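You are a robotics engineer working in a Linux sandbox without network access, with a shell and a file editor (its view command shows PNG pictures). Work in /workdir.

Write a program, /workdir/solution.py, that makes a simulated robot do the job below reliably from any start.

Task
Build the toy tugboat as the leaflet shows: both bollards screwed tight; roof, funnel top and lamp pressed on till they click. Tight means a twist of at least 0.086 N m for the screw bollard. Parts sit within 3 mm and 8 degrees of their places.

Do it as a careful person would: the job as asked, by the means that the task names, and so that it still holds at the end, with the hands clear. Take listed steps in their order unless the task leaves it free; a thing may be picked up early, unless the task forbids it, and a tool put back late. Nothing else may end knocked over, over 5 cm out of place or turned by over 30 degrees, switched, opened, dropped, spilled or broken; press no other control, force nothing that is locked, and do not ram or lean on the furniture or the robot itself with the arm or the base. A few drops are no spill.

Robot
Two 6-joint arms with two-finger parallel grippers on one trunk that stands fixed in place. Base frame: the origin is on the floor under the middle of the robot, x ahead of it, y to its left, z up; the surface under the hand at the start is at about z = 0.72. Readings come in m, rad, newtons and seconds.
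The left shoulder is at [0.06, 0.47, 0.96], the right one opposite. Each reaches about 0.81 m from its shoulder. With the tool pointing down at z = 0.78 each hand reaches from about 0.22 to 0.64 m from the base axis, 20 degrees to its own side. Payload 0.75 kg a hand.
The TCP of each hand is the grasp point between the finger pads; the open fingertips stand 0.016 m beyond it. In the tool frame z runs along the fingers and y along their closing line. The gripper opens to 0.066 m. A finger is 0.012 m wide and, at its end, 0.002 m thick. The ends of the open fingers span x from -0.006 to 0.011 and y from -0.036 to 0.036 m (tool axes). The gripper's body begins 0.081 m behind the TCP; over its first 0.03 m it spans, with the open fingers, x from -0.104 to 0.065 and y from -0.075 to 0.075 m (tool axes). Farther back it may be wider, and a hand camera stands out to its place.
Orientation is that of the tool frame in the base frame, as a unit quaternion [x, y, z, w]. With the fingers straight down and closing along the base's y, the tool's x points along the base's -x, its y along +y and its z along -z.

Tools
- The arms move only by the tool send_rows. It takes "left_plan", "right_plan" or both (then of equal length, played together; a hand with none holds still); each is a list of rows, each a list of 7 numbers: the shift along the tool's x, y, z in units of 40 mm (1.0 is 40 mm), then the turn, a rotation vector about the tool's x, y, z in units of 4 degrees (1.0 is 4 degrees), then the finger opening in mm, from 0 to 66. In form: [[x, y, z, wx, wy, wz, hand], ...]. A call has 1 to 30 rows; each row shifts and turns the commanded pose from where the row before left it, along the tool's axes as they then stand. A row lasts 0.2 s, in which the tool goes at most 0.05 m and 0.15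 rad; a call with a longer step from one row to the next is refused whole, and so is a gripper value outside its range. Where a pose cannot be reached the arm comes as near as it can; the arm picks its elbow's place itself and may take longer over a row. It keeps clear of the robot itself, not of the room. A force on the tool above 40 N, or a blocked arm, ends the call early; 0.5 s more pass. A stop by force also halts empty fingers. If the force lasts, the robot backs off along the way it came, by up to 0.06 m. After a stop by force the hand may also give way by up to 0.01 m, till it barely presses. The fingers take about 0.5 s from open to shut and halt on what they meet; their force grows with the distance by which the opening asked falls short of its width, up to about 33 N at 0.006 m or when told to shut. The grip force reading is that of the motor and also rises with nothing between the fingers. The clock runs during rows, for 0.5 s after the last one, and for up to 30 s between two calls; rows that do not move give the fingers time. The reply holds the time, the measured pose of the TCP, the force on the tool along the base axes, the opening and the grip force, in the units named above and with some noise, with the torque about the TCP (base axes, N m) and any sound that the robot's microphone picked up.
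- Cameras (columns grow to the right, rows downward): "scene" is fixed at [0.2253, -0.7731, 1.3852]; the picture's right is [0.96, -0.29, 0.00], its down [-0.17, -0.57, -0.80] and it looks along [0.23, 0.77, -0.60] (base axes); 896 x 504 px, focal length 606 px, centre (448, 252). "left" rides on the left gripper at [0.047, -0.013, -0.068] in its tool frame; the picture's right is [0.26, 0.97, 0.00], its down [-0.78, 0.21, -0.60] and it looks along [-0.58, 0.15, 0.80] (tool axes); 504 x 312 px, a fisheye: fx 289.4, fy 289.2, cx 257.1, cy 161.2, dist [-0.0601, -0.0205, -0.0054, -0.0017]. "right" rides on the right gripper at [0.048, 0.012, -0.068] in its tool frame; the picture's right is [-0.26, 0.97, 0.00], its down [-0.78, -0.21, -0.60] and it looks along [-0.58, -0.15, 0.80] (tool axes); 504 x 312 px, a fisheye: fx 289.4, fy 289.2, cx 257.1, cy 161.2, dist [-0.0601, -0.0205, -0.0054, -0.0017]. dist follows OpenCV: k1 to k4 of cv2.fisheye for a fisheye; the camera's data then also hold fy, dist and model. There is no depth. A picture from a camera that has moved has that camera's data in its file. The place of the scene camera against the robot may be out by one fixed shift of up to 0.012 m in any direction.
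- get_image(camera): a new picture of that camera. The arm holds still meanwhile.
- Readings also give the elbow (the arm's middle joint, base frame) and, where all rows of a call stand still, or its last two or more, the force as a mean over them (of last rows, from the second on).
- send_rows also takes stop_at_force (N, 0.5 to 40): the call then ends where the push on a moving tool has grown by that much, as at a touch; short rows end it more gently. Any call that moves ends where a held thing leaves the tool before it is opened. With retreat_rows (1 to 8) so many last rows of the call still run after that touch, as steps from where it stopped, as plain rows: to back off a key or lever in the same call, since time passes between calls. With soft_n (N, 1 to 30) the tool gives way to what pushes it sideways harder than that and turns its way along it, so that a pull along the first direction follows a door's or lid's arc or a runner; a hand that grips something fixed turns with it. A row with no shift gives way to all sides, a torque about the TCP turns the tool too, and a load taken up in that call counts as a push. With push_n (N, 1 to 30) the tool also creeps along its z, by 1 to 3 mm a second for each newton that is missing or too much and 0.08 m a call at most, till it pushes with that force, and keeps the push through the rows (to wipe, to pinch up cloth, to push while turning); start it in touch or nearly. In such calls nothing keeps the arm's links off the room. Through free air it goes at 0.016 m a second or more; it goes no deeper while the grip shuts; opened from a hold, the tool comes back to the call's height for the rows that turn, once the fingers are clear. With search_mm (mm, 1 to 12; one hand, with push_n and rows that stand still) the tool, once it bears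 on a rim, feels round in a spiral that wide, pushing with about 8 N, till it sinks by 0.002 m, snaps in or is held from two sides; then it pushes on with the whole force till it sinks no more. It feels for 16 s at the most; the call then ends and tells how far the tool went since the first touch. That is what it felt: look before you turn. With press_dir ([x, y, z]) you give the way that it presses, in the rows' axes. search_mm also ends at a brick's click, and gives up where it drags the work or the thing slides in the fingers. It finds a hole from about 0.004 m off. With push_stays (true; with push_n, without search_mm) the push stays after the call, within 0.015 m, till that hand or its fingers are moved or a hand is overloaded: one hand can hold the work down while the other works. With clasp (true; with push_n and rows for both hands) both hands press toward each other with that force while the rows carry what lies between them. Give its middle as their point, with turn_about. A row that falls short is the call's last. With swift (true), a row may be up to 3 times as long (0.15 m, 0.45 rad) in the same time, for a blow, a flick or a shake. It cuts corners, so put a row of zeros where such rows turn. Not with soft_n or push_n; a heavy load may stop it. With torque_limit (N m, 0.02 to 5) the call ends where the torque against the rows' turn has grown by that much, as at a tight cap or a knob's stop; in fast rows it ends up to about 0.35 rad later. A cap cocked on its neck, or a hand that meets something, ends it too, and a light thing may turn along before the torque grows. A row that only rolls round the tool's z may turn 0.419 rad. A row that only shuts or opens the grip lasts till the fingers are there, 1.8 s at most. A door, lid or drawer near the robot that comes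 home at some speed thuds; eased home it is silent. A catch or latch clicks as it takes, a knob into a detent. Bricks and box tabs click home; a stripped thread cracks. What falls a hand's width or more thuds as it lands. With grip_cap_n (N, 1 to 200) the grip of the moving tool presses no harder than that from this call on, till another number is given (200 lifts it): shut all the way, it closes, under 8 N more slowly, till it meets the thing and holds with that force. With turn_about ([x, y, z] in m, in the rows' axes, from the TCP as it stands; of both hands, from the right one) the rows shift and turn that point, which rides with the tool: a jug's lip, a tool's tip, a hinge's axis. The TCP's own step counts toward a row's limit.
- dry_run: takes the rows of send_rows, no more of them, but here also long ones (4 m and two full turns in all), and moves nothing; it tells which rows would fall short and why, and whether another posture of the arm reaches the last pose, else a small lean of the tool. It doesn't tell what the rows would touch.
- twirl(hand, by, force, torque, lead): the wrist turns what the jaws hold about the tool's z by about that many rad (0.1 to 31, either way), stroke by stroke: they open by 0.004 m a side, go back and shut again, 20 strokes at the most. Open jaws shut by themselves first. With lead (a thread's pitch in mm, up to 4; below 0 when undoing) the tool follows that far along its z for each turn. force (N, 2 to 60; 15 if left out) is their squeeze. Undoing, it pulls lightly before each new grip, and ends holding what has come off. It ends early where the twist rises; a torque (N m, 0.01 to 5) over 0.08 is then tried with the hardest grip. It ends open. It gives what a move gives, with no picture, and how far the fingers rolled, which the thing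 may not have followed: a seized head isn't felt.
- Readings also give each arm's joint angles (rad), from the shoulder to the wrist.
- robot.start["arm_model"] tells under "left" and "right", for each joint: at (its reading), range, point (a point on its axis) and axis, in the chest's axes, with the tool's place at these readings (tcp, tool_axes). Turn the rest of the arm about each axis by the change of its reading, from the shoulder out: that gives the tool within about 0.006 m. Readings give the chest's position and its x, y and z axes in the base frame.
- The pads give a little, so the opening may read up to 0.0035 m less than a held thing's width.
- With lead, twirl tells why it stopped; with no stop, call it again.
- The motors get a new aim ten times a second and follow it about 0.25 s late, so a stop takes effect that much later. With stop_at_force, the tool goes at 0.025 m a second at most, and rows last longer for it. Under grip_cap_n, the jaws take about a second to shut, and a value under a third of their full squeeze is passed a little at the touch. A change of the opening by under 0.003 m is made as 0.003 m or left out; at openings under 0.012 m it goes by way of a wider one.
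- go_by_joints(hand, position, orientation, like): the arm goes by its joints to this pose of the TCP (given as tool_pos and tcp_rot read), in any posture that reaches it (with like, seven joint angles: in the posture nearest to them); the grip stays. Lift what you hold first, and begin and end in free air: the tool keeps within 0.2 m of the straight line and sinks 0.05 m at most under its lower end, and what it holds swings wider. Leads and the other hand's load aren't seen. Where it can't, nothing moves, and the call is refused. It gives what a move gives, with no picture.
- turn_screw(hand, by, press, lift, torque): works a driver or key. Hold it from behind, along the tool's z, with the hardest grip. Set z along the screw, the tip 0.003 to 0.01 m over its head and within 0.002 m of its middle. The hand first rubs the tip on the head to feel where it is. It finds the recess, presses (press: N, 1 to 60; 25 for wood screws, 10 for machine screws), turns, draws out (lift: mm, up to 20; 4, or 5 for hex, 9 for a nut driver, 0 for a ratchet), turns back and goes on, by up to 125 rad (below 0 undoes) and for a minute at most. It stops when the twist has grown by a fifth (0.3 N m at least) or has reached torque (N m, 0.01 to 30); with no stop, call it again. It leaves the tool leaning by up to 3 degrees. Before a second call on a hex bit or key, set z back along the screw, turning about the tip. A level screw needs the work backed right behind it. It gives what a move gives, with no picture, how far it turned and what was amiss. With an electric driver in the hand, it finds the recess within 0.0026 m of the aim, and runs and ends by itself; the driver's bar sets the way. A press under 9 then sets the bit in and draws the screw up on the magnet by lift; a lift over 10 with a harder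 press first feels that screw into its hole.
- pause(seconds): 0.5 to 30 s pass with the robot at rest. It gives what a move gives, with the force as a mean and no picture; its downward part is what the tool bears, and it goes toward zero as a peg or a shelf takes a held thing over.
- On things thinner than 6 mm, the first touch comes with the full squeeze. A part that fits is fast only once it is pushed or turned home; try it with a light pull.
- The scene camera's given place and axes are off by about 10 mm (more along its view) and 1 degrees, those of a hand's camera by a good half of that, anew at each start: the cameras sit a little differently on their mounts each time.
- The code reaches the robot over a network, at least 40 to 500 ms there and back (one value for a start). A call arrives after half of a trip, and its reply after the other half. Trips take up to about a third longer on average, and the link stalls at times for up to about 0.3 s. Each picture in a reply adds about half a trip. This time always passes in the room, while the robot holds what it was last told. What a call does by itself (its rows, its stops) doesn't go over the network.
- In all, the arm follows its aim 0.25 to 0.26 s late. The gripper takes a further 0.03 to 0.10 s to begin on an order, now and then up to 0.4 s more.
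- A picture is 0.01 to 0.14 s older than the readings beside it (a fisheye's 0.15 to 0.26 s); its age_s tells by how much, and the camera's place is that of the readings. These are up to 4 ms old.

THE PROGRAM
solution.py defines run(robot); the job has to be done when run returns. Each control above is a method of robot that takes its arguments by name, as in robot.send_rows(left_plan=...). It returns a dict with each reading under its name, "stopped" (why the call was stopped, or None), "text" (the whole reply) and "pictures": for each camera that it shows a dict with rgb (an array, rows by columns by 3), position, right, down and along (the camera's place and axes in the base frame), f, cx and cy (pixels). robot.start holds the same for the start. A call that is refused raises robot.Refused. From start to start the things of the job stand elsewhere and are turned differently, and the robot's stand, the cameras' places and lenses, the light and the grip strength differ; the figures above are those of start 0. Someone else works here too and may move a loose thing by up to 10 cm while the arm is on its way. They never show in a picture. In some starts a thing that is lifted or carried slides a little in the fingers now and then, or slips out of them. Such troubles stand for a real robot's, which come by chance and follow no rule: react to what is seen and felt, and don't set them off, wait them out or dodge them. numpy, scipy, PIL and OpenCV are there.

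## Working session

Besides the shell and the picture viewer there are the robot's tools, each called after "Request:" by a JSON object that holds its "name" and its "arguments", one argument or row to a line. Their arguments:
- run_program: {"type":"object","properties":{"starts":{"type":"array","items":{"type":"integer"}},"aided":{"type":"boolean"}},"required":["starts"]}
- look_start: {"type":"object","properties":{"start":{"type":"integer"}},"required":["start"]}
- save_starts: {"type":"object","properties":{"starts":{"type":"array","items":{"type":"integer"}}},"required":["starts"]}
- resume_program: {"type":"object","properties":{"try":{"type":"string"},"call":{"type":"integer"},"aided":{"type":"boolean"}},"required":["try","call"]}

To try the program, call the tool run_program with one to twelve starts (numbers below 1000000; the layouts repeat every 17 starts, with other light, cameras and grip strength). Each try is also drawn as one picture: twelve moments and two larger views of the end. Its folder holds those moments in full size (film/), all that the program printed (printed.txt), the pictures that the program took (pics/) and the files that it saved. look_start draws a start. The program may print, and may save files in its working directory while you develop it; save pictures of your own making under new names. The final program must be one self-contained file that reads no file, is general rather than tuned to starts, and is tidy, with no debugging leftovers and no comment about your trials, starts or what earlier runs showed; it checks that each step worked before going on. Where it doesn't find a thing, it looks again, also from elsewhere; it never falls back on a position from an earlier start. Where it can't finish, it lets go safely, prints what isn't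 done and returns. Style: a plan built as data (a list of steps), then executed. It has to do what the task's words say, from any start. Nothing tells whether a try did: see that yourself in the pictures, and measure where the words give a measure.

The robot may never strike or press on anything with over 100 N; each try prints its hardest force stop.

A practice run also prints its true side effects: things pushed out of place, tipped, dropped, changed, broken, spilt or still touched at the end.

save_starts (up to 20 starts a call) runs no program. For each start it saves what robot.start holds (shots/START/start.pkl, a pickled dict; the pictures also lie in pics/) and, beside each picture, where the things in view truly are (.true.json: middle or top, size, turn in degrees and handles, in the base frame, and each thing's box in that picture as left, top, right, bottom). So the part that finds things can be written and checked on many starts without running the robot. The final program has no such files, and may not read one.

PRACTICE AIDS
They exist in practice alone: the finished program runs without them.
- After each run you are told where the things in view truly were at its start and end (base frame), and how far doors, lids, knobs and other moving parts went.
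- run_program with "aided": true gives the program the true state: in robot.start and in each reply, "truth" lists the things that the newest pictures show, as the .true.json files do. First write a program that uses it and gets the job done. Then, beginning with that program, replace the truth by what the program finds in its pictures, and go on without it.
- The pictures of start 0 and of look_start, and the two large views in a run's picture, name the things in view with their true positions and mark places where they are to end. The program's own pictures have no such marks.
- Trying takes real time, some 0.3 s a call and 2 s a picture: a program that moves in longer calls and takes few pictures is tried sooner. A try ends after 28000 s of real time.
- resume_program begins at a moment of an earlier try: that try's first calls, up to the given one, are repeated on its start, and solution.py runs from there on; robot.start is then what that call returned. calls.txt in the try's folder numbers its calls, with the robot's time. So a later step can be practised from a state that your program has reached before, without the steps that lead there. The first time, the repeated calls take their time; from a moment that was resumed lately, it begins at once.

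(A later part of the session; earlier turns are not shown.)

```bash
cd /workdir; cat src/work.py
```

```text
from steps import *
# ---------------------------------------------------------------- picking and placing

STANDING = np.array([2 * MM, 0.4 * MM, 0.2 * MM, 0.012, 0.006, 0.012])
STEADY = np.array([0.3 * MM, 0.3 * MM, 0.4 * MM, 0.012, 0.008, 0.012])
SLIPPING = np.array([1 * MM, 0.3 * MM, 3 * MM, 0.012, 0.06, 0.012])
SLIPS = ((0, 0, 0), (0, 4, 0), (0, -4, 0), (3, 0, 0), (-3, 0, 0), (0, 0, 0.15), (0, 0, -0.15))
SEATED = np.array([1.5 * MM] * 3 + [0.03, 0.03, 0.05])
ON_STUD = np.array([0.7 * MM, 0.7 * MM, 4 * MM, 0.01, 0.01, 0.01])
RUBBING, STIFF, TIGHT = 0.08, 0.13, 0.18
THREAD, SCREW_GRIP, SCREW_GAP = 1.25 * MM / (2 * np.pi), 20, 5 * MM
PRESSES = (8, 13, 18, 24, 30, 37, 45, 53)
OFFERS = level([(0, 0), (0, 0), (1.4, 0), (-1.4, 0), (0, 1.2), (0, -1.2), (0, 0), (2.6, 0), (-2.6, 0), (1.4, 1.4), (-1.4, -1.4)], 0) * MM
CENTRE, HOVER = np.zeros((1, 3)), 22 * MM


class Hand:
    """The arm at work, the part that it holds, and the pose that it is steering for."""

    def __init__(self, bench):
        self.bench, self.arm, self.part = bench, None, None
        self.hold, self.width, self.share = np.eye(4), 0.0, 0.0
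        self.goal, self.marks, self.owed = np.eye(4), CENTRE, 0.0

    @property
    def load(self):
        return carry(self.hold, self.part.shape.skin(5 * MM)) if self.part else NOTHING

    @property
    def points(self):
        return np.concatenate([hand_points(self.arm, self.width if self.part else self.arm.grip), self.load])

    @property
    def aside(self):
        return self.arm.offset(self.goal, self.marks)[0]

    @property
    def height(self):
        return self.arm.offset(self.goal, self.marks)[1]

    @property
    def emptied(self):
        return self.part is not None and self.arm.opening < self.width - 4 * MM

    def find_in_hand(self, shot, spread, starts):
        """The best fit of the held part from some starts, each a shift across the fingers, a shift down and a pitch."""
        tool, part = self.arm.pose, self.part
        pad = frame(carry(tool, PAD), tool_turn(np.arctan2(-tool[0, 1], tool[1, 1]), 0))
        company, found = around(self.bench.parts, part), []
        for across, down, pitch in starts:
            start = pad @ frame((across * MM, 0, down * MM), rot_y(pitch)) @ inverse(pad) @ tool @ self.hold
            for part.pose in swivelled([shot], part, start):
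                share = fit([shot], company, [part], spread, (8, 5, 3, 2) if len(starts) > 1 else (3, 2), pad, True)[0]
                moved = step_of(inverse(pad) @ part.pose @ inverse(tool @ self.hold) @ pad)
                found.append((share - 0.01 * np.linalg.norm(moved / (MM, MM, MM, 0.05, 0.05, 0.05)), inverse(tool) @ part.pose))
                found[-1] += (moved,)  #DEV
        note('    in hand', len(starts), *max(found, key=lambda trial: trial[0])[::2])  #DEV
        return max(found, key=lambda trial: trial[0])[:2]

    def look(self, *doubtful, **options):
        """Take a picture; a part in the hand is found anew in it, and counts as having slid only if that plainly shows."""
        arm, part = self.arm, self.part
        if not part:
            return self.bench.look(arm, *doubtful, **options)
        if self.emptied:
            raise Setback(f"the {part.kind.name} has slipped out")
        part.pose = arm.pose @ self.hold
        shot = self.bench.look(arm, part, *doubtful, **options)
        if not self.share:
            self.share, self.hold = self.find_in_hand(shot, STANDING, [(across, 0, 0) for across in (0, -2.5, 2.5)])
        else:
            share, hold = self.find_in_hand(shot, STEADY, [(0, 0, 0)])
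            if share < 0.7:
                better, slid = self.find_in_hand(shot, SLIPPING, SLIPS)
                before, after = (shot.picture.project(carry(inverse(arm.mount) @ each, part.shape.vertices)) for each in (hold, slid))
                note('    slid?', better - share, np.linalg.norm(after - before, axis=1).mean())  #DEV
                plain = share < max(self.share - 0.12, 0.4) and np.linalg.norm(after - before, axis=1).mean() > 4
                if better > share + (0.05 if plain else 0.22):
                    hold = slid
            self.hold = hold
        part.pose = arm.pose @ self.hold
        note('  look', shot.quality, 'trim', step_of(inverse(arm.pose) @ arm.trim @ arm.pose), 'host', shot.moved, shot)  #DEV
        return shot

    def confirm(self, part, spread=NEARBY * (0.5, 0.5, 1, 1, 1, 0.3)):
        """See that a part is where it is thought to be, and correct its place."""
        before = part.pose  #DEV
        shot = self.look(part)
        worth, count = merit([shot], self.bench.parts, part, spread, (12, 8, 5, 3, 2))
        note('  look', shot.quality, 'trim', step_of(inverse(self.arm.pose) @ self.arm.trim @ self.arm.pose), 'part', (worth, count), step_of(inverse(before) @ part.pose), shot.moved, shot)  #DEV
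        if worth < LIKELY and count > 25:
            self.bench.lose(part)
            raise Setback(f"the {part.kind.name} is not where it was")

    def face(self, part, *eyes):
        """Bring a camera before a part, from another side than some eyes; tells whether one can get there."""
        ground = self.bench.ground()
        for arm in (self.arm, *self.bench.arms):
            joints = arm and viewpoint(arm, ground, part.middle, max(0.16, 1.5 * part.shape.radius), eyes, 0.85)
            if joints is not None:
                self.arm, arm.grip = arm, WIDE_OPEN
                self.bench.travel(arm, joints, ground)
                return True
        return False

    def sits(self, part, place, short, above=0.0):
        """Find a part that is in its place, `short` of it or where it was left; tells whether it sits, or is up to `above` higher."""
        bench, left, shots = self.bench, part.pose, [self.look(part)]
        for slack in (1.0, 1.4):
            seat, trials = place(), []
            for part.pose in (*swivelled(shots, part, seat), lifted(seat, short), left):
                trials.append((merit(shots, bench.parts, part, SEATED)[0], part.pose))
            worth, part.pose = max(trials, key=lambda trial: trial[0])
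            aside, height, turn = part.misfit(seat)
            note('  sits?', np.array([t[0] for t in trials]) * 100, aside / MM, height / MM, np.degrees(turn), shots[-1].moved, shots[-1])  #DEV
            if worth * slack > 0.8 and max(aside, height - above, -height) < 1.8 * MM * slack and turn < 0.07 * slack:
                return True
            if slack == 1 and self.face(part, shots[0].camera[:3, 3]):
                shots.append(self.look(part))
        if worth < LIKELY:
            bench.lose(part)
        return False

    def clearance(self, goal, ground, least):
        """How far above a pose the hand and its load are clear of everything, as far as the arm reaches."""
        heights = np.arange(least, 0.12, 0.005)
        poses = np.array([lifted(goal, height) for height in heights])
        count = max(int(np.cumprod(self.arm.reaches(poses)).sum()), 1)
        return heights[ground.room(poses[:count], self.points).argmax()]

    def vantage(self, goal, ground, height):
        """A pose above the goal, drawn back so that the camera sees where the fingers are going."""
        above, tilt = lifted(goal, height), np.pi - lean(goal)
        backward = unit(-goal[:3, 2] * (1, 1, 0)) * min(height * np.tan(max(tilt - 0.25, 0)), 0.04) * (goal[2, 0] < 0)
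        for share in (1, 0.5):
            poses = np.array([shifted(above, backward * share * k) for k in (0, 0.5, 1)])
            room = ground.room(poses, self.points)
            if self.arm.reaches(poses).all() and room.min() == room[0]:
                return poses[-1]
        return above

    def opening_for(self, pose, width, ground):
        """The opening that leaves the fingers about as much room on their outer sides as toward a part between them."""
        openings = np.minimum(width + 2 * np.array([2.5, 4, 6, 8]) * MM, WIDE_OPEN)
        rooms = [ground.room(pose[None], paired(FINGER_POINTS, opening))[0] for opening in openings]
        return openings[np.minimum((openings - width) / 2, np.array([0, 1, 2, 3, 5, 8, 8])[rooms] * MM).argmax()]

    def approach(self, goal, least):
        """Go to where the camera sees a goal from above; gives the height over the goal."""
        ground = self.bench.ground(self.part)
        height = self.clearance(goal, ground, least)
        joints = self.arm.joints_at(self.vantage(goal, ground, height))
        if not np.isfinite(joints).all():
            raise Setback(f"the {self.arm.side} arm is too short")
        self.bench.travel(self.arm, joints, ground, self.load)
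        return height

    def come_down(self, goal, marks, start, end):
        """Go over the goal at one height and straight down to another."""
        self.goal, self.marks, self.owed = goal, marks, 0.0
        self.arm.follow(self.arm.lines(lifted(goal, start), lifted(goal, end)), settle=3 if self.part else 1)

    def steer(self, drop=0.0, circle=0.0, calm=False):
        """Steer for the goal, and keep count of how far the arm has fallen short on its way down: that is how hard it pushes."""
        before = self.height
        if calm:
            self.arm.sink(self.marks.mean(0), drop)
        else:
            self.arm.steer(self.goal, self.marks, drop, circle)
        sunk = max(before - self.height, 0)
        self.owed = max(drop - sunk + self.owed * (sunk < max(0.6 * drop, 1.5 * MM)), 0)
        note('    steer', drop / MM, circle / MM, (carry(self.arm.pose, self.marks) - carry(self.goal, self.marks)).mean(0) / MM, self.aside / MM, 'owed', self.owed / MM, 'F', self.arm.force)  #DEV

    def centre(self, within, times=3):
        for _ in range(times):
            if self.aside > within:
                self.steer()

    def lower(self, height, give=5 * MM, stride=10 * MM, guided=-1.0, calm=False):
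        """Go down till the marks are at a height over their places, or till the arm is held up by `give`.

        Below the height `guided` the seat leads the part, and the goal gives way to it."""
        before = self.height
        for _ in range(40):
            gap, sunk, before = self.height - height, before - self.height, self.height
            if gap < 0.7 * MM or self.owed > give + (sunk > 2 * MM) * (stride - give - 1.5 * MM):
                break
            self.steer(np.clip(gap - self.owed, 1.5 * MM, stride - self.owed), calm=calm)
            if self.height < guided:
                self.goal = shifted(self.goal, (carry(self.arm.pose, self.marks) - carry(self.goal, self.marks)).mean(0) * (0.3, 0.3, 0))

    def rise(self, least=25 * MM):
        """Go straight up till all is clear, and back to where the place just left shows."""
        arm, start, ground = self.arm, self.arm.pose, self.bench.ground(self.part)
        height = self.clearance(start, ground, least)
        try:
            path = arm.lines(lifted(start, height), self.vantage(start, ground, height), pace=0.7)
        except Setback:
            path = arm.path_to(arm.joints, raised(arm, arm.joints, start[2, 3] + height), 0.5)
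        arm.follow(path, free=False, settle=0 if self.part else 2)

    def close_on(self, move):
        """Bring the fingers down beside a part and shut them on it; by a lying pennant they go right down to its flag."""
        arm, part = move.arm, move.part
        self.arm, arm.grip = arm, self.opening_for(part.pose @ move.tool, move.width, self.bench.ground(part))
        height = self.approach(part.pose @ move.tool, PICK_RISE)
        self.confirm(part)
        goal = part.pose @ move.tool
        arm.shunned.append(goal)
        self.come_down(goal, PAD + np.outer((-0.5, 0.5), (0, move.width, 0)), height, min(part.top - carry(goal, PAD)[2] + 8 * MM, height - 10 * MM))
        self.centre(max((arm.grip - move.width) / 4, 1.5 * MM))
        self.lower(-MM if part.kind is PENNANT and not part.upright else MM)
        self.centre(1.5 * MM, 1)
        if self.height > 3 * MM:
            raise Setback(f"the fingers did not get down beside the {part.kind.name}")
        arm.set_grip(0, grip_cap_n=200)
        note('  gripped', arm.opening / MM, move.width / MM, self.aside / MM, self.height / MM)  #DEV
        if arm.opening < 2 * MM and part.kind is CABIN_BOX:
            part.pose = part.pose @ END_FOR_END  # its white post hardly shows on a white table, and may be at the other end
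        elif arm.opening < 2 * MM:
            self.bench.lose(part)
        if not -5 * MM < arm.opening - move.width < 2 * MM:
            raise Setback(f"the fingers did not close on the {part.kind.name}")

    def take(self, move):
        """Grip a part, see how it sits in the fingers, and lift it."""
        self.close_on(move)
        miss = step_of(frame(-PAD) @ inverse(self.arm.pose) @ self.goal @ frame(PAD)) * (1, 0, 1, 0, 1, 0)
        self.part, self.width, self.share = move.part, self.arm.opening + MM, 0.0
        self.hold = frame(PAD) @ nudge(miss) @ frame(-PAD) @ inverse(move.tool)
        self.look(spread=DRIFT / 2)
        self.rise(PICK_RISE)
        self.arm.shunned.pop()

    def turn_back(self, part, seat):
        """Turn a part that has swivelled in its seat toward its proper heading, without lifting it."""
        move, share = plan_turn(self.bench, part, seat)
        self.close_on(move)
        arm, angle, axis = self.arm, wrap(heading(seat) - heading(part.pose)) * share, part.pose[:3, 3]
        note('  turn back', np.degrees(angle), share, move.toll)  #DEV
        self.goal, part.pose = spun(arm.pose, angle, axis), spun(part.pose, angle, axis)
        arm.follow(arm.lines(spun(arm.pose, angle / 2, axis), self.goal), free=False, settle=2)
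        arm.ease_off()
        arm.set_grip(self.opening_for(arm.pose, move.width, self.bench.ground(part)))
        self.rise()
        arm.shunned.pop()

    @property
    def grips(self):
        return Grips(self.part.kind, [(inverse(self.hold), self.width, 0)])

    def bring(self, place, depth, marks, host=None):
        """Hold the part just over its place; gives a function that takes aim anew from a fresh picture."""
        station = Station([self.arm], self.grips, place(), depth + HOVER, RELEASE_GAP).among(self.bench.ground(self.part))
        if not np.isfinite(station.least.min()):
            self.arm.shunned.extend(station.tools)
            raise Setback(f"the {self.part.kind.name} cannot be placed as it is held")
        twin = station.best_twin(0, 0)

        def take_aim(spread=DRIFT / 2):
            self.look(spread=spread, host=host)
            self.goal, self.marks = place() @ twin @ inverse(self.hold), carry(self.hold @ inverse(twin), marks)

        height = self.approach(place() @ twin @ inverse(self.hold), depth + HOVER)
        take_aim(DRIFT)
        self.come_down(self.goal, self.marks, height, depth + 9 * MM)
        take_aim()
        return take_aim

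    def insert(self, step, take_aim):
        """Lower the part into its seat, feeling round for the way in wherever it is held up; tells whether it went in."""
        if step.wobbly:
            self.centre(0.5 * MM, 5)
            self.lower(step.rests, 4 * MM, 6 * MM, calm=True)
        else:
            self.centre(1.2 * MM)
            self.lower(step.depth + 3 * MM)
            self.centre(1.0 * MM, 1)
        for count in range(3 if step.wobbly else 7):
            if count:
                if count % 3 == 0:
                    take_aim()
                self.steer(max(4.5 * MM - self.owed, MM * (self.owed < 7 * MM)), min(2 + count, 7) * MM)
            self.lower(step.rests - 3 * MM, 3 * MM, 5 * MM, step.depth - 3 * MM)
            if self.height < step.rests + (min(2.5 * MM, (step.depth - step.rests) / 2) if count else 0.7 * MM):
                return self.aside < 6 * MM
        return False

    def press(self):
        """Push the part down ever harder, till it clicks."""
        arm, clicks, start = self.arm, self.arm.link.clicks, self.arm.pose
        for force in PRESSES:
            arm.push(start, self.marks.mean(0), force)
            note('  press', force, self.height / MM, self.aside / MM, arm.force, str({k: v for k, v in arm.link.reply.items() if not k.startswith(('left', 'right', 'chest', 'pictures', 'text', 'truth', 'clock', 'stopped'))}))  #DEV
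            if arm.link.clicks > clicks or self.height < -6 * MM:
                break

    def put(self, step, place, host):
        """Put the held part in its place and, if that is asked, press it on; tells whether all went well.

        A part that is held up on its way in is lifted, and offered again a little to one side."""
        arm, clicks, take_aim = self.arm, self.arm.link.clicks, self.bring(place, step.depth, step.marks, host)
        offers, presses = OFFERS if step.wobbly else OFFERS[:4], 0
        for count, offer in enumerate(offers):
            if count:
                arm.ease_off()
                self.come_down(self.goal, self.marks, step.depth + 8 * MM, step.depth + 8 * MM)
                take_aim()
                self.goal = shifted(self.goal, rot_z(heading(self.goal)) @ offer)
            went_in = self.insert(step, take_aim)
            if step.fasten == "press":
                if arm.link.clicks == clicks and self.height < step.rests + 3.2 * MM and self.aside < 4 * MM:
                    self.press()
                    presses += 1
                went_in = arm.link.clicks > clicks
            note('  put', went_in, self.height / MM, self.aside / MM)  #DEV
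            if went_in or presses > 1 or step.fasten != "press" and self.height < step.depth - 4 * MM and self.aside < 4 * MM:
                return went_in
        arm.shunned.append(self.goal)
        raise Setback(f"the {self.part.kind.name} did not go in")

    def let_go(self):
        arm, part = self.arm, self.part
        arm.ease_off()
        part.pose, self.part = arm.pose @ self.hold, None
        arm.set_grip(self.opening_for(arm.pose, self.width, self.bench.ground(part)))
        note('  opened', arm.opening / MM, arm.grip / MM, (arm.pose @ self.hold - part.pose)[:3, 3] / MM)  #DEV
        self.rise()

    def set_down(self, pose):
        part = self.part
        self.bring(lambda: pose, 0.0, CENTRE)
        self.lower(-3 * MM, 2.5 * MM, 5 * MM)
        if self.height > 4.5 * MM:
            raise Setback(f"something is in the way of the {part.kind.name}")
        self.let_go()
        resting = self.goal @ self.hold
        part.pose = shifted(resting, (part.middle - carry(resting, part.shape.middle)) * (1, 1, 0))
        self.confirm(part)

    def put_away(self):
        """Put the held part on a free spot of the board, upright if the grip allows it."""
        part, here = self.part, self.arm.pose[:3, 3]
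        for rests in (part.kind.rests[:1], part.kind.rests[1:]):
            spot = best_spot(self.bench, self.bench.ground(part), self.grips, [self.arm], rests,
                             lambda spot: spot.least.min() + 10 * np.linalg.norm(spot.pose[:3, 3] - here))
            if spot is not None:
                return self.set_down(spot.pose)
        self.goal, self.marks, self.owed = lifted(self.arm.pose, -0.3), PAD[None], 0.0
        self.lower(0.0, 3 * MM, 8 * MM)
        self.let_go()
        self.bench.lose(part)

    def recover(self):
        """After a setback: get clear of the work, with an empty hand."""
        arm = self.arm
        if arm is None:
            return
        arm.ease_off()
        if self.emptied:
            self.bench.lose(self.part, carry(arm.pose, PAD))
            self.part = None
        if not self.part and arm.grip == 0:
            arm.set_grip(arm.opening + 6 * MM)
        if self.bench.ground(self.part).room(arm.pose[None], self.points)[0] < AMPLE:
            self.rise()
        if self.part:
            self.put_away()

    def push(self, part, stroke):
        """Move a part along the board with a fingertip, without bearing down on it, and find it again."""
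        arm, before, count = stroke.arm, part.middle, int(np.linalg.norm(stroke.shift) / (8 * MM)) + 1
        self.arm, arm.grip = arm, stroke.opening
        height = self.approach(stroke.tool, PICK_RISE)
        self.confirm(part)
        arm.shunned.append(stroke.tool)
        self.come_down(shifted(stroke.tool, part.middle - before), stroke.tip[None], height, stroke.depth + 8 * MM)
        self.centre(1.2 * MM)
        self.lower(0.0)
        if self.height > 3 * MM:
            raise Setback(f"the finger did not get down to the {part.kind.name}")
        for ahead in [stroke.shift / count] * count + [0]:
            self.goal = shifted(self.goal, ahead)
            self.steer(min(self.height, 5 * MM - self.owed))
        note('  pushed', self.height / MM, self.aside / MM, arm.force)  #DEV
        self.bench.lose(part, part.middle + stroke.shift)
        self.rise(PICK_RISE)
        self.bench.seek()
        if all(np.linalg.norm(other.middle - part.middle) > 5 * MM for other in self.bench.loose(part.kind)):
            arm.shunned.pop()

    def screw(self, part, seat):
        """Turn a bollard down its stud stroke by stroke till the twist rises, and then on till it reads TIGHT."""
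        pinch = part.kind.pinches[0]
        opening = pinch.width + 2 * SCREW_GAP
        arm, swing = plan_swing(self.bench.arms, self.bench.ground(part), carry(seat, pinch.point), opening)
        self.arm, arm.grip = arm, opening
        arm.shunned.append(swing[0])
        height = self.approach(swing[0], PICK_RISE)
        self.confirm(part, ON_STUD)
        to_go, stiff, squeeze = max(part.pose[2, 3] - seat[2, 3], 0) / THREAD, False, SCREW_GRIP
        note('  screw', arm.side, len(swing), np.degrees(np.arccos(-swing[0][2, 2])), step_of(inverse(seat) @ part.pose), 'to go', to_go)  #DEV
        swing[:, :2, 3] += part.pose[:2, 3] - seat[:2, 3]
        self.come_down(swing[0], PAD[None], height, to_go * THREAD + 15 * MM)
        self.centre(1.5 * MM)
        for _ in range(int((to_go + 5 * np.pi) / (len(swing) - 1) / SWING_STEP) + 10):
            poses = lifted(swing[:4] if stiff else swing, max(to_go - 1, 0) * THREAD)
            self.goal, self.owed = poses[0], 0.0
            self.lower(2 * MM)
            self.centre(2 * MM, 2)
            arm.set_grip(0, grip_cap_n=squeeze)
            if abs(arm.opening - pinch.width) > 2.5 * MM or self.height > 4.5 * MM:
                raise Setback("the fingers did not close on the bollard")
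            poses = lifted(poses, min(self.height, 0))
            stopped = arm.turn(poses[1:], **{} if stiff else {"torque_limit": STIFF})
            at = np.linalg.norm(poses[:, :3, :3] - arm.pose[:3, :3], axis=(1, 2)).argmin()
            to_go, twist = to_go - at * SWING_STEP, arm.twist
            note('    stroke', at, 'to go', to_go, stopped, arm.twist, np.array(arm.offset(poses[at], self.marks)) / MM, arm.opening / MM, arm.force, 'TEST' * bool(stiff), str(arm.link.reply.get('heard')))  #DEV
            arm.ease_off()
            arm.set_grip(opening)
            arm.get_in_step()
            part.pose = lifted(seat, max(to_go, 0) * THREAD)
            if stiff and twist > TIGHT:
                arm.shunned.pop()
                return self.rise()
            if stiff and twist > STIFF:
                squeeze = min(squeeze + 3, SCREW_GRIP + 9)
            stiff = stopped or twist > (RUBBING if stiff and to_go < 0 else STIFF)
            arm.follow(arm.joints_at(poses[list(range(at, -1, -1)) + [0]]), free=False)
        raise Setback("the bollard did not come tight")
```

```bash
cd /workdir; cat src/job.py
```

```text
from work import *
# ---------------------------------------------------------------- the job

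TRIES = 7


class Job:
    """Works through the plan, and keeps count of the parts that are fitted."""

    def __init__(self, robot):
        self.link = Link(robot)
        self.bench = Bench(self.link)
        self.hand, self.fitted, self.caught, self.astray = Hand(self.bench), {}, set(), []

    @property
    def undone(self):
        return [step for step in STEPS if self.fitted.get(step.name) not in self.bench.parts]

    def seat(self, step):
        return self.fitted[step.host].pose @ step.offset

    def persist(self, name, action, *arguments):
        """Do something, and after a setback get clear and take it up anew."""
        for count in range(TRIES):
            try:
                if count:
                    self.hand.recover()
                return action(*arguments)
            except Setback as trouble:
                note('!! setback', name, str(trouble))  #DEV
                print(f"{name}: {trouble}")
        raise Setback(f"{name} keeps going wrong")

    def survey(self):
        self.bench.survey()
        self.fitted["hull"] = self.bench.hull

    def shift(self, part, move, coming=()):
        """Make a planned move, but push a part that is too hemmed in for it; tells whether the part is now in the hand."""
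        bench, hand, stroke = self.bench, self.hand, None
        if pick_toll(bench, part, bench.ground(part)) > CRAMPED:
            stroke = plan_push(bench, part, push_ends(bench, part, coming))
        if not (stroke or coming or np.isfinite(move.toll)) and bench.haunts(part):
            stroke = plan_push(bench, part, stirs(bench, part))
        if stroke:
            note(part.kind.name, 'push', stroke.arm.side, np.degrees(np.pi - lean(stroke.tool)), stroke.tip / MM, stroke.shift / MM, 'toll', stroke.toll, 'at', (carry(stroke.tool, stroke.tip) - part.middle) / MM)  #DEV
            hand.push(part, stroke)
        elif np.isfinite(move.toll):
            note(part.kind.name, move.arm.side, 'tilt', np.degrees(np.arctan2(-(part.pose @ move.tool)[2, 0], -(part.pose @ move.tool)[2, 2])), 'toll', move.toll, 'relay' * (move.relay is not None))  #DEV
            hand.take(move)
            if move.relay is not None:
                hand.set_down(move.relay)
        elif not coming:
            bench.lose(part)
            bench.ghosts.append(part)
            raise Setback(f"there is no way to grip the {part.kind.name}")
        return hand.part is part

    def clear_the_way(self):
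        """Move the parts that would be hard to reach by the time they are needed."""
        bench, built = self.bench, {"hull": self.bench.hull}
        for index, step in enumerate(STEPS):
            seat, coming = built[step.host].pose @ step.offset, list(built.values())
            used = [part for part in bench.parts if not part.fitted and all(part.kind is not later.kind for later in STEPS[index:])]
            for _ in range(9):
                bench.seek()
                tolls = {part: pick_toll(bench, part, bench.ground(part, *used, coming=coming)) for part in bench.loose(step.kind)}
                for part in [part for part, toll in tolls.items() if toll > 6][:2]:
                    if tolls[part] > min(pick_toll(bench, part, bench.ground(part)) + 4, CRAMPED):
                        self.shift(part, plan_move(bench, part, seat, step.depth + HOVER + 4 * MM, coming), coming)
                        break
                else:
                    break
            built[step.name] = Part(step.kind, seat)

    def fetch(self, step):
        """Get a part for a step into the hand, in a grip that suits its seat."""
        bench = self.bench
        for _ in range(8):
            bench.seek(everywhere=not bench.loose(step.kind))
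            moves = [plan_move(bench, part, self.seat(step), step.depth + HOVER + 4 * MM) for part in bench.loose(step.kind)]
            if not moves:
                raise Setback(f"no {step.kind.name} is to be seen")
            move = min(moves, key=lambda move: move.toll)
            if self.shift(move.part, move):
                return move.part
        raise Setback(f"the {step.kind.name} cannot be gripped the right way")

    def sits(self, part, step, fastened=False):
        """Look whether a part is in its seat, and turn it back if it has only swivelled.

        One that has yet to be screwed down may be on its way there."""
        above = step.rests * (step.fasten == "screw" and not fastened)
        for turns_left in range(4, -1, -1):
            if self.hand.sits(part, lambda: self.seat(step), above or min(step.depth, 5 * MM), above):
                return True
            seat = self.seat(step)
            in_seat = part in self.bench.parts and np.linalg.norm((part.pose - seat)[:3, 3]) < 3 * MM
            if not (turns_left and part.kind.swivels and in_seat and part.misfit(seat)[2] > 0.06):
                return False
            self.hand.turn_back(part, seat)

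    def in_place(self, step):
        """The part that an earlier attempt has left in the seat or let fall into it, if there is one.

        One that has clicked or caught its thread is not pulled at again, as the boat would come with it."""
        bench, seat = self.bench, self.seat(step)
        if step.kind in bench.missing and any(np.linalg.norm((lead - seat[:3, 3])[:2]) < 0.04 for lead in bench.leads):
            bench.add(Part(step.kind, seat))
        for part in bench.loose(step.kind):
            if min(part.misfit(seat)[0], np.hypot(*(part.pose - seat)[:2, 3])) < 4 * MM:
                self.hand.face(part)
                if self.sits(part, step) and step.fasten != "press" or step in self.caught and part in bench.parts:
                    return part
        self.caught.discard(step)

    def carry_out(self, step):
        note('STEP', step.name)  #DEV
        hand, part = self.hand, self.in_place(step)
        if not part:
            part = self.fetch(step)
            went_in = hand.put(step, lambda: self.seat(step), self.fitted[step.host])
            if step.fasten == "press" and went_in:
                self.caught.add(step)
            hand.let_go()
            if not self.sits(part, step):
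                raise Setback(f"the {step.kind.name} does not sit in its place")
            if step.fasten == "press" and not went_in:
                raise Setback(f"the {step.kind.name} did not click")
        if step.fasten == "screw":
            self.caught.add(step)
            hand.screw(part, self.seat(step))
            if not self.sits(part, step, True):
                raise Setback("the bollard is not right down")
        part.pose, part.fitted, self.fitted[step.name] = self.seat(step), True, part

    def inspect(self):
        """Look the boat over from both sides; a part that has left its place counts as lost."""
        bench, hand, shots = self.bench, self.hand, []
        for hand.arm in bench.arms:
            ground, eyes = bench.ground(), []
            for _ in range(2):
                joints = viewpoint(hand.arm, ground, bench.hull.pose[:3, 3] + (0, 0.02, 0.09), 0.25, eyes, 0.8)
                if joints is not None:
                    bench.travel(hand.arm, joints, ground)
                    shots.append(hand.look())
                    eyes.append(shots[-1].camera[:3, 3])
        note('inspect', *shots)  #DEV
        self.astray = []
        for step in STEPS:
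            part = self.fitted[step.name]
            seat = part.pose
            worth, count = merit(shots, bench.parts, part, SEATED)
            note('  ', step.name, worth, count, np.array(part.misfit(seat)) / (MM, MM, np.pi / 180))  #DEV
            if count > 40 and (worth < LIKELY or (np.array(part.misfit(seat)) > (3 * MM, 3 * MM, 0.09)).any()):
                hand.face(part)
                if not self.sits(part, step, True):
                    self.astray.append(step)
            part.pose = self.seat(step)

    def build(self):
        self.persist("survey", self.survey)
        self.persist("clearing the way", self.clear_the_way)
        for _ in range(2):
            for step in self.undone:
                self.persist(step.name, self.carry_out, step)
            self.persist("inspection", self.inspect)
            if not self.undone:
                break

    def wind_up(self):
        self.hand.recover()
        for arm in self.bench.arms:
            self.bench.park(arm)


def run(robot):
    job = Job(robot)
    for action in (job.build, lambda: job.persist("winding up", job.wind_up)):
        try:
            action()
        except Setback as trouble:
            print(f"Giving up: {trouble}.")
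    faults = [step.name for step in STEPS if step in job.undone + job.astray]
    print(f"Not done: {', '.join(faults)}." if faults else "The tugboat is built.")
```

```bash
cd /workdir; cat src/arm.py; cat dev/harness.py
```

```text
from vis import *
# ---------------------------------------------------------------- the arms

SHOULDERS = {"left": (0.06, 0.47, 0.96), "right": (0.06, -0.47, 0.96)}
MOUNTS = {"left": (0.0475, -0.0126, -0.0674, -0.5443, -0.4190, 1.2634),
          "right": (0.0475, 0.0126, -0.0672, -0.4489, -0.5820, 1.7590)}
UPPER_ARM, FOREARM, HAND = np.array([0.06, 0.0, 0.3]), 0.3, 0.1998
TOOL_AXES = np.array([[0.0, 0, 1], [0, 1, 0], [-1, 0, 0]])
JOINT_LOW = np.array([-2.9, -1.5, 0.36, -2.4, 0.26, -2.95])
JOINT_HIGH = np.array([2.9, 1.235, 2.75, 2.4, 2.1, 2.95])
AIM_HIGH = np.array([3.0, 1.212, 3.0, 3.0, 2.18, 3.03])
COMPLIANCE = 1 / np.array([260.0, 380, 330, 110, 55, 15])
GOING_ON, TURNING_BACK = np.array([0.3, 0.06, 0.1]), np.array([6.0, 9, 9])
JIGGLE = np.outer([1, -0.8, 0.55, -0.35, 0], [0, 0, 0, 0.016, 0.016, 0.024])
SWELLING = np.array([0.45, 0.6, 0.7, 0.8, 0.9, 1, 1, 1, 1, 0.85, 0.65, 0.45, 0.25, 0])
WIDE_OPEN = 66 * MM
ROW_UNITS = np.repeat([40 * MM, np.radians(4)], 3)


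def linkage(joints):
    """Axes and pivots of the six joints and the tool's pose, all seen from the shoulder."""
    waist = rot_z(joints[0])
    upper = waist @ rot_y(joints[1])
    fore = upper @ rot_y(joints[2] - np.pi / 2)
    cuff = fore @ rot_x(joints[3]) @ rot_y(joints[4])
    elbow = upper @ UPPER_ARM
    wrist = elbow + fore[:, 0] * FOREARM
    axes = np.array([UP, waist[:, 1], waist[:, 1], fore[:, 0], cuff[:, 1], cuff[:, 0]])
    pivots = np.array([np.zeros(3), np.zeros(3), elbow, wrist, wrist, wrist])
    return axes, pivots, frame(wrist + cuff[:, 0] * HAND, cuff @ rot_x(joints[5]) @ TOOL_AXES)


def jacobian(joints, point=(0, 0, 0)):
    """Shift of a point of the tool and turn of the tool for each joint, in the shoulder's axes."""
    axes, pivots, tool = linkage(joints)
    return np.hstack([cross(axes, carry(tool, point) - pivots), axes]).T


def joints_for(tool):
    """Joint angles for one or many tool poses seen from the shoulder; nan where the arm is too short."""
    x, y, z = tool[..., :3, 0], tool[..., :3, 1], tool[..., :3, 2]
    wrist = tool[..., :3, 3] - z * HAND
    waist, out, up = np.arctan2(wrist[..., 1], wrist[..., 0]), np.hypot(wrist[..., 0], wrist[..., 1]), wrist[..., 2]
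    upper, span = np.linalg.norm(UPPER_ARM), np.hypot(out, up)
    cosine = (upper ** 2 + span ** 2 - FOREARM ** 2) / (2 * upper * span)
    rise = np.arctan2(out, up) - np.arccos(np.where(np.abs(cosine) <= 1, cosine, np.nan))
    shoulder = rise - np.arctan2(UPPER_ARM[0], UPPER_ARM[2])
    dip = np.arctan2(out - upper * np.sin(rise), up - upper * np.cos(rise))
    ahead = np.stack([np.cos(waist) * np.sin(dip), np.sin(waist) * np.sin(dip), np.cos(dip)], -1)
    aside = np.stack([-np.sin(waist), np.cos(waist), 0 * waist], -1)
    roll = np.arctan2((aside * z).sum(-1), -(cross(ahead, aside) * z).sum(-1))
    bend = np.arccos(np.clip((ahead * z).sum(-1), -1, 1))
    twist = np.arctan2((ahead * y).sum(-1), -(ahead * x).sum(-1))
    return np.stack([waist, shoulder, dip - shoulder, roll, bend, twist], -1)


def tool_turn(yaw, tilt):
    """The tool pointing down and tilted toward the heading `yaw`, with its camera behind."""
    return rot_z(yaw) @ rot_y(-tilt) @ np.diag([-1.0, 1, -1])


def eased(count):
    """Fractions of a move that starts and ends gently."""
    speed = np.minimum(np.minimum(np.arange(count) + 0.6, 0.5 * np.arange(count)[::-1] + 0.2), 1.6)
    return np.cumsum(speed) / speed.sum()


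def note(*a): pass  #DEV


class Setback(Exception):
    """Something did not work, and the step has to be taken up anew."""


class Arm:
    """One arm with its calibration. It makes up for the lag that friction gives each joint."""

    def __init__(self, link, side):
        self.link, self.side, self.mirror = link, side, 1 if side == "right" else -1
        self.shoulder = frame(SHOULDERS[side])
        self.nominal_mount = nudge(np.array(MOUNTS[side]))
        self.base, self.zero, self.mount, self.trim = self.shoulder.copy(), np.zeros(6), self.nominal_mount.copy(), np.eye(4)
        self.grip, self.board_colour = WIDE_OPEN, np.array(PAINTS["teal"], float)
        self.way, self.learnt, self.shakes, self.shunned = np.zeros(6), np.zeros((2, 6)), 0, []
        self.read(link.reply)
        self.aim = self.joints.copy()
        self.rest = self.joints_at(frame((0.33, -0.47 * self.mirror, 1.0), tool_turn(0, 0)))

    def read(self, reply):
        side, mirror = self.side, self.mirror
        self.angles = np.array(reply[f"{side}_joint angles"])[[0, 1, 3, 4, 5, 6]] * (mirror, 1, 1, mirror, 1, mirror)
        self.joints = self.fused(frame(reply[f"{side}_tool_pos"], Rotation.from_quat(reply[f"{side}_tcp_rot"]).as_matrix()))
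        self.opening = reply[f"{side}_opening"]
        self.force = np.array(reply[f"{side}_force"])
        self.twist = np.array(reply[f"{side}_ft_torque"]) @ -linkage(self.joints)[2][:3, 2]

    def fused(self, reading):
        """The joint angles that agree best with both the coarse joint readings and a reading of the tool's pose."""
        tool, read = linkage(self.angles)[2], inverse(self.shoulder) @ reading
        miss = np.concatenate([read[:3, 3] - tool[:3, 3], vector_of(read[:3, :3] @ tool[:3, :3].T)])
        weight = np.repeat([1 / 0.05, 1 / 1.2], 3)
        slope = jacobian(self.angles) * weight[:, None]
        return self.angles + np.linalg.solve(slope.T @ slope + np.eye(6) / 1.5 ** 2, slope.T @ (miss * weight))

    def photograph(self):
        picture = Picture(self.link.robot.get_image(camera=self.side)["pictures"][self.side])
        self.joints = self.fused(picture.given @ inverse(self.nominal_mount))
        return picture

    def pose_at(self, joints):
        return self.trim @ self.base @ linkage(joints + self.zero)[2]

    @property
    def pose(self):
        return self.pose_at(self.joints)

    def joints_at(self, pose):
        return joints_for(inverse(self.trim @ self.base) @ pose) - self.zero

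    def reaches(self, pose):
        joints = self.joints_at(pose)
        return ((joints > JOINT_LOW) & (joints < JOINT_HIGH)).all(-1)

    def bearing(self, point):
        return np.arctan2(*(point - self.base[:3, 3])[1::-1])

    def lag(self, joints, way):
        """How far each joint comes to rest from its aim after moving the given way."""
        pivots = linkage(joints)[1]
        outward = np.array([np.cos(joints[0]), np.sin(joints[0]), 0])
        load = max((7.4 * pivots[2] + 12.3 * pivots[3]) @ outward + 0.3, 2.0)
        rising = np.array([-4.8, 0.8 * load, 0.5, -3.0, -3.0, -6.0]) * 1e-3 + self.learnt[0]
        falling = np.array([4.8, 4.2 * load, 23.0, 3.5, 4.5, 6.0]) * 1e-3 + self.learnt[1]
        return (rising + falling) / 2 + way * (rising - falling) / 2

    def send(self, aims, **options):
        """Play a series of aims for the joints, one a row."""
        def step_between(first, second):
            return step_of(inverse(linkage(first)[2]) @ linkage(second)[2])

        stops = [self.aim]
        for aim in np.minimum(aims, AIM_HIGH):
            step = step_between(stops[-1], aim)
            count = int(max(np.linalg.norm(step[:3]) / 0.046, np.linalg.norm(step[3:]) / 0.14)) + 1
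            stops.extend(np.linspace(stops[-1], aim, count + 1)[1:])
        for start in range(0, len(stops) - 1, 30):
            some = stops[start:start + 31]
            rows = [[*(step_between(a, b) / ROW_UNITS).tolist(), self.grip / MM] for a, b in zip(some, some[1:])]
            reply = self.link.call("send_rows", **{f"{self.side}_plan": rows}, **options)
            self.aim = some[-1]
            trouble = reply["stopped"] or next((key for key in reply if "out of reach" in key), None)
            if trouble:
                self.aim, self.way = self.joints.copy(), np.zeros(6)
                raise Setback(f"the {self.side} arm was stopped: {trouble}")

    def follow(self, path, free=True, settle=0, **options):
        """Take the joints through a path, one point a row, and wait some rows. Only moves in free air teach the lag."""
        start, held, aim, aims = self.joints, self.joints.copy(), self.aim.copy(), []
        for k, joints in enumerate(path):
            ahead = path[min(k + 1, len(path) - 1)] - held
            turning = (ahead * self.way <= 0) & (np.abs(ahead) > np.array([1, 2, 3, 1, 1, 2]) * 1e-3)
            self.way = np.where(turning, np.sign(ahead), self.way)
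            moving = turning | ((joints - held) * self.way > 1e-5)
            held = np.where(moving, joints, held)
            aim = np.where(moving, joints - self.lag(joints, self.way), aim)
            aims.append(aim)
        self.send(aims + [aim] * settle, **options)
        if free:
            miss = np.clip(self.joints - self.aim - self.lag(self.joints, self.way), -0.01, 0.01)
            moved = np.abs(held - start) > 1e-3
            for row, way in enumerate((1, -1)):
                self.learnt[row] = np.clip(self.learnt[row] + 0.4 * miss * (moved & (self.way == way)), -0.015, 0.015)

    def rows_along(self, way, pace=1.0):
        """Rows of a move through a series of joint angles."""
        poses = [linkage(joints)[2] for joints in way]
        steps = np.array([step_of(inverse(a) @ b) for a, b in zip(poses, poses[1:])])
        gone = np.append(0, np.cumsum(np.max([np.linalg.norm(steps[:, :3], axis=1) / 0.038, np.linalg.norm(steps[:, 3:], axis=1) / 0.13,
                                              np.abs(np.diff(way, axis=0)).max(1) / 0.2], 0) + 1e-9))
        marks = eased(int(gone[-1] / pace + 2.8)) * gone[-1]
        return np.column_stack([np.interp(marks, gone, angles) for angles in way.T])

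    def path_to(self, start, goal, pace=1.0):
        """Rows of a move that is straight in the joints."""
        return self.rows_along(np.linspace(start, goal, 5), pace)

    def lines(self, *goals, pace=1.0):
        """Rows of straight moves of the tool from where it is through some poses."""
        poses = []
        for first, goal in zip((self.pose, *goals), goals):
            turn, shift = vector_of(first[:3, :3].T @ goal[:3, :3]), goal[:3, 3] - first[:3, 3]
            length = max(np.linalg.norm(shift) / 0.02, np.linalg.norm(turn) / 0.1)
            if length > 0.03 or not poses:
                poses += [frame(first[:3, 3] + shift * part, first[:3, :3] @ rot_of(turn * part)) for part in eased(int(length / pace + 2.6))]
        path = self.joints_at(np.array(poses))
        if not ((path > JOINT_LOW - 0.1) & (path < JOINT_HIGH + 0.06)).all():
            raise Setback(f"the {self.side} arm cannot follow its line")
        return path

    def offset(self, goal, marks):
        """How far some points of the tool are from where they are in `goal`: sideways at most, and upward on average."""
        miss = carry(self.pose, marks) - carry(goal, marks)
        return np.hypot(miss[:, 0], miss[:, 1]).max(), miss[:, 2].mean()

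    def steer(self, goal, marks, drop=0.0, circle=0.0):
        """A small, exact move that brings the marks over their places in `goal` and lowers them by `drop`.

        The big joints rather go on the way they last went, as far as their stops allow. The wrist does the rest, with a jiggle
        that beats its friction or, to feel for a hole, in circles of some radius."""
        axes, pose, joints = (self.trim @ self.base)[:3, :3], self.pose, self.joints + self.zero
        slopes = [np.kron(np.eye(2), axes) @ jacobian(joints, mark) for mark in marks]
        across, upward = 1 / np.sqrt(len(marks)), 0.4 if drop else 0.15
        slope = np.vstack([across * each[:2] for each in slopes] + [upward * np.mean(slopes, 0)[2], 0.012 * slopes[0][3:]])
        miss = np.concatenate([0.7 * across * (carry(goal, marks) - carry(pose, marks))[:, :2].ravel(), [-upward * drop],
                               0.012 * vector_of(goal[:3, :3] @ pose[:3, :3].T)])
        choices = []
        for big in np.ndindex(2, 2, 2):
            some = slope * (*big, 1, 1, 1)
            step = np.linalg.solve(some.T @ some + 1e-5 * np.eye(6), some.T @ miss)
            toll = np.where((step * self.way)[:3] > 0, GOING_ON, TURNING_BACK) @ big
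            toll += 20 * (np.mean(slopes, 0)[2] @ step > -drop / 2 and drop > 0)
            toll += 1000 * (step[1] > max(AIM_HIGH[1] + 0.01 - self.joints[1], 0))
            choices.append((np.linalg.norm(slope @ step - miss) ** 2 + toll * MM ** 2, step))
        step = min(choices, key=lambda choice: choice[0])[1]
        way = np.where(step == 0, self.way, np.sign(step)) * (1, 1, 1, 0, 0, 0)
        start = self.aim + self.lag(self.joints, self.way) - self.lag(self.joints, way)
        self.way, self.shakes = way, self.shakes + 1
        wobble = JIGGLE * (-1) ** self.shakes
        if circle:
            turn = np.arange(len(SWELLING)) * 0.42 * np.pi + self.shakes
            roll = np.sin(turn) / max(np.sin(joints[4]), 0.45)
            wobble = np.column_stack([np.zeros((len(turn), 3)), roll, np.cos(turn), 1.5 * np.cos(0.7 * turn) - roll * np.cos(joints[4])])
            wobble *= SWELLING[:, None] * circle / HAND
        self.send(start + step * np.minimum(np.arange(1, len(wobble) + 1) / 2, 1)[:, None] + wobble)

    def sink(self, point, drop):
        """Lower a point of the tool by the shoulder alone, so that nothing sways; at the shoulder's height it goes straight down."""
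        shoulder = np.arange(6) == 1
        way = np.where(shoulder, 1, self.way)
        aim = self.aim + self.lag(self.joints, self.way) - self.lag(self.joints, way) - shoulder * drop / jacobian(self.joints, point)[2, 1]
        self.way = way
        self.send([(self.aim + aim) / 2, aim, aim])

    def push(self, pose, point, force):
        """Push a point of the tool straight down with some force, keeping it over its place in `pose`."""
        joints = self.joints_at(shifted(pose, UP * self.offset(pose, point[None])[1]))
        torque = jacobian(joints + self.zero, point)[2] * -force
        self.way = np.sign(torque) * (np.abs(torque) > 0.03 * force)
        aim = joints + COMPLIANCE * torque - self.lag(joints, self.way)
        self.send([(self.aim + aim) / 2, aim, aim, aim])

    def turn(self, poses, **options):
        """Go through some poses; tells whether a limit on the twist stopped the hand on the way."""
        try:
            self.follow(self.joints_at(poses), free=False, **options)
        except Setback as stop:
            note('      stop', str(stop))  #DEV
            if "torque" not in str(stop):
                raise
            return True
        return False

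    def ease_off(self):
        """Stop pushing and stay in place, readier to sink than to rise."""
        self.way = -np.sign(jacobian(self.joints)[2]) * (0, 1, 1, 0, 0, 0)
        self.send([self.joints - self.lag(self.joints, self.way)] * 2)

    def set_grip(self, opening, rows=1, **options):
        opening = float(np.clip(opening, 0, WIDE_OPEN))
        if opening != self.grip or options:
            self.grip = opening
            self.send([self.aim] * rows, **options)

    def get_in_step(self):
        """Tell the arm its aim outright, so that the rows that follow start from a known pose."""
        aim = self.joints - self.lag(self.joints, np.zeros(6))
        pose = self.shoulder @ linkage(aim)[2]
        try:
            reply = self.link.call("go_by_joints", hand=self.side, position=pose[:3, 3].tolist(),
                                   orientation=Rotation.from_matrix(pose[:3, :3]).as_quat().tolist(),
                                   like=self.link.reply[f"{self.side}_joint angles"])
        except Setback as trouble:
            note('!! sync refused', str(trouble))  #DEV
            return
        self.aim, self.way = self.joints.copy() if reply["stopped"] else aim, np.zeros(6)


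class Link:
    """The line to the robot; every reply updates both arms, and the clicks that are heard are counted."""

    def __init__(self, robot):
        self.robot, self.reply, self.clicks = robot, robot.start, 0
        self.arms = [Arm(self, side) for side in ("right", "left")]

    def call(self, name, **arguments):
        try:
            self.reply = getattr(self.robot, name)(**arguments)
        except self.robot.Refused as refusal:
            raise Setback(f"the robot refused a move: {refusal}")
        self.clicks += any(sound in str(self.reply.get("heard")) for sound in ("snap", "click"))
        for arm in self.arms:
            arm.read(self.reply)
        return self.reply
"""dev harness: logging, overlays and state pickles"""
import sys; sys.path[:0]=['/workdir/src','/workdir/dev','/workdir']
import job as jobmod,pickle,time,os,traceback
from job import *
from rec import Rec,TimeUp
from draw import overlay
np.set_printoptions(linewidth=250,suppress=True,legacy='1.25',precision=2)
U=np.array([MM]*3+[np.pi/180]*3)
KINDS={k.name:k for k in KIT+[HULL,DECK_PLATE,BOARD]}
class H: job=None; robot=None; base=0; log=None
def fmt(x):
    if isinstance(x,Shot):
        n=H.robot.n+H.base; B=H.job.bench
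        cv2.imwrite(f'o{n:04d}.jpg',overlay(x.picture,x.camera,[(p.shape,p.pose) for p in B.parts]+x.hand(),reach=2,spacing=3.0)); 
        pickle.dump(dict(side=x.arm.side,camera=x.camera,mount=x.arm.mount,opening=x.opening,parts=[(p.kind.name,p.pose) for p in B.parts]),open(f'o{n:04d}.pkl','wb'))
        return f'o{n:04d}'
    if isinstance(x,np.ndarray): return '['+' '.join(f'{v:.1f}' for v in (x/U if x.shape==(6,) else x.ravel()))+']'
    if isinstance(x,list): return '['+','.join(fmt(v) for v in x)+']'
    if isinstance(x,tuple): return '/'.join(fmt(v) for v in x)
    if isinstance(x,(float,np.floating)): return f'{x:.2f}'
    return str(x)
def note(*a):
    H.log and H.log.write(f'{H.robot.n+H.base:4d} '+' '.join(fmt(x) for x in a)+'\n'); H.log and H.log.flush()
for m in list(sys.modules.values()):
    if getattr(m,'__file__',None) and '/workdir/src' in m.__file__: m.note=note
def save(job,tag):
    B=job.bench; P=B.parts; ix=lambda p:None if p is None else P.index(p); n=H.robot.n+H.base
    st=dict(n=n,arms=[{k:v for k,v in a.__dict__.items() if k!='link'} for a in B.arms],parts=[(p.kind.name,p.pose,p.fitted) for p in P],missing=[k.name for k in B.missing],
        hull=ix(B.hull),board=ix(B.board),leads=B.leads,done={k:ix(p) for k,p in job.fitted.items() if p in P},hand={k:v for k,v in job.hand.__dict__.items() if k not in('bench','arm','part')},arm=job.hand.arm and job.hand.arm.side,part=ix(job.hand.part))
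    pickle.dump(st,open(f'state{n:04d}.pkl','wb')); note('== saved',tag)
def restore(job,path):
    st=pickle.load(open(path,'rb')); B=job.bench; H.base=st['n']
    for a,d in zip(B.arms,st['arms']): a.__dict__.update(d)
    B.parts=[Part(KINDS[k],p) for k,p,f in st['parts']]
    for p,x in zip(B.parts,st['parts']): p.fitted=x[2]
    g=lambda i:None if i is None else B.parts[i]
    B.missing=[KINDS[k] for k in st['missing']]; B.hull,B.board=g(st['hull']),g(st['board']); B.leads=st.get('leads',[]); job.fitted={k:g(i) for k,i in st['done'].items()}
    job.hand.__dict__.update(st['hand']); job.hand.part=g(st['part']); job.hand.arm=st['arm'] and [a for a in B.arms if a.side==st['arm']][0]
def begin(robot,state=None):
    H.robot=Rec(robot); H.log=open('log.txt','w'); H.job=job=Job(H.robot)
    if state: restore(job,state)
    open('base','w').write(str(H.base))
    return job
def dev_run(robot,skip=(),limit=100,state=None,until=None):
    """the real job, but a failed step does not end it"""
    job=begin(robot,state); H.robot.limit=time.time()+limit*60; t0=time.time()
    STEPS[:]=[s for s in STEPS if not any(k in s.name for k in skip)]
    if until: del STEPS[[s.name for s in STEPS].index(until)+1:]
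    real=job.persist; bad=[]
    def persist(name,action,*a):
        if state and name in('survey','clearing the way'): return
        if a and a[0].host not in job.fitted or name in bad: return
        if name=='inspection': STEPS[:]=[s for s in STEPS if s.name in job.fitted]
        try: real(name,action,*a)
        except Exception as e:
            note('!!!! FAILED',name,str(e) if isinstance(e,Setback) else traceback.format_exc()); print('FAILED',name,repr(e)[:200]); bad.append(name)
            if name in('survey','deck') or len(bad)>3 or not isinstance(e,Setback): raise TimeUp()
            if a:
                for q in job.bench.loose(a[0].kind):
                    if q.misfit(job.seat(a[0]))[0]<0.006: q.fitted=True
            try: job.hand.recover()
            except Exception: note('!!!! recover',traceback.format_exc()); raise TimeUp()
        note('time',name,round(job.link.reply['clock']),'real',round(time.time()-t0),'cpu',round(time.process_time())); save(job,name)
    job.persist=persist
    try: job.build(); persist('winding up',job.wind_up)
    except TimeUp: print('TIME UP')
    print('undone',[s.name for s in job.undone],'astray',[s.name for s in job.astray])
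def inject(p,kinds=None):
    """now and then open the fingers in the middle of a carry"""
    real,real_call,seen=Bench.go,Link.call,{}
    rng=np.random.default_rng(int(time.time()*1e6)%2**31+os.getpid()); armed=[]
    def go(self,arm,joints,ground,load=NOTHING):
        part=H.job.hand.part
        if len(load) and part and seen.get(part.kind,0)<KIT.count(part.kind)+(part.kind is DECK_PLATE) and rng.random()<(p.get(part.kind.name,p['*'])):
            seen[part.kind]=seen.get(part.kind,0)+1; armed.append(arm)
        try: return real(self,arm,joints,ground,load)
        finally: armed.clear()
    def call(self,name,**kw):
        if armed and name=='send_rows' and len(kw.get(armed[0].side+'_plan',[]))>4:
            arm=armed.pop(); rows=[list(r) for r in kw[arm.side+'_plan']]; k=int(rng.integers(1,len(rows)-2)); rows=rows[:k+3]
            for r in rows[k:]: r[6]=min(66,arm.opening/MM+6)
            real_call(self,name,**{arm.side+'_plan':rows}); real_call(self,name,**{arm.side+'_plan':[[0]*7]})
            note('!! INJECT',H.job.hand.part.kind.name,k,arm.pose[:3,3]/MM); arm.get_in_step(); raise Setback('injected drop')
        return real_call(self,name,**kw)
    Bench.go,Link.call=go,call
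def lamp_trials(n):
    real,done=Hand.put,[]
    def put(self,step,place,host):
        if step.wobbly and not done:
            done.append(1); take_aim=self.bring(place,step.depth,step.marks,host)
            for k in range(n):
                if k: self.arm.ease_off(); self.come_down(self.goal,self.marks,step.depth+8*MM,step.depth+8*MM); take_aim()
                self.centre(0.5*MM,5); a=(carry(self.arm.pose,self.marks)-carry(self.goal,self.marks))[0]/MM
                self.lower(step.rests+2*MM,4*MM,6*MM,calm=True)
                note('  TRIAL',self.arm.side,a,(carry(self.arm.pose,self.marks)-carry(self.goal,self.marks))[0]/MM,np.degrees(lean(host.pose)))
            self.arm.ease_off(); self.rise()
        return real(self,step,place,host)
    Hand.put=put
```

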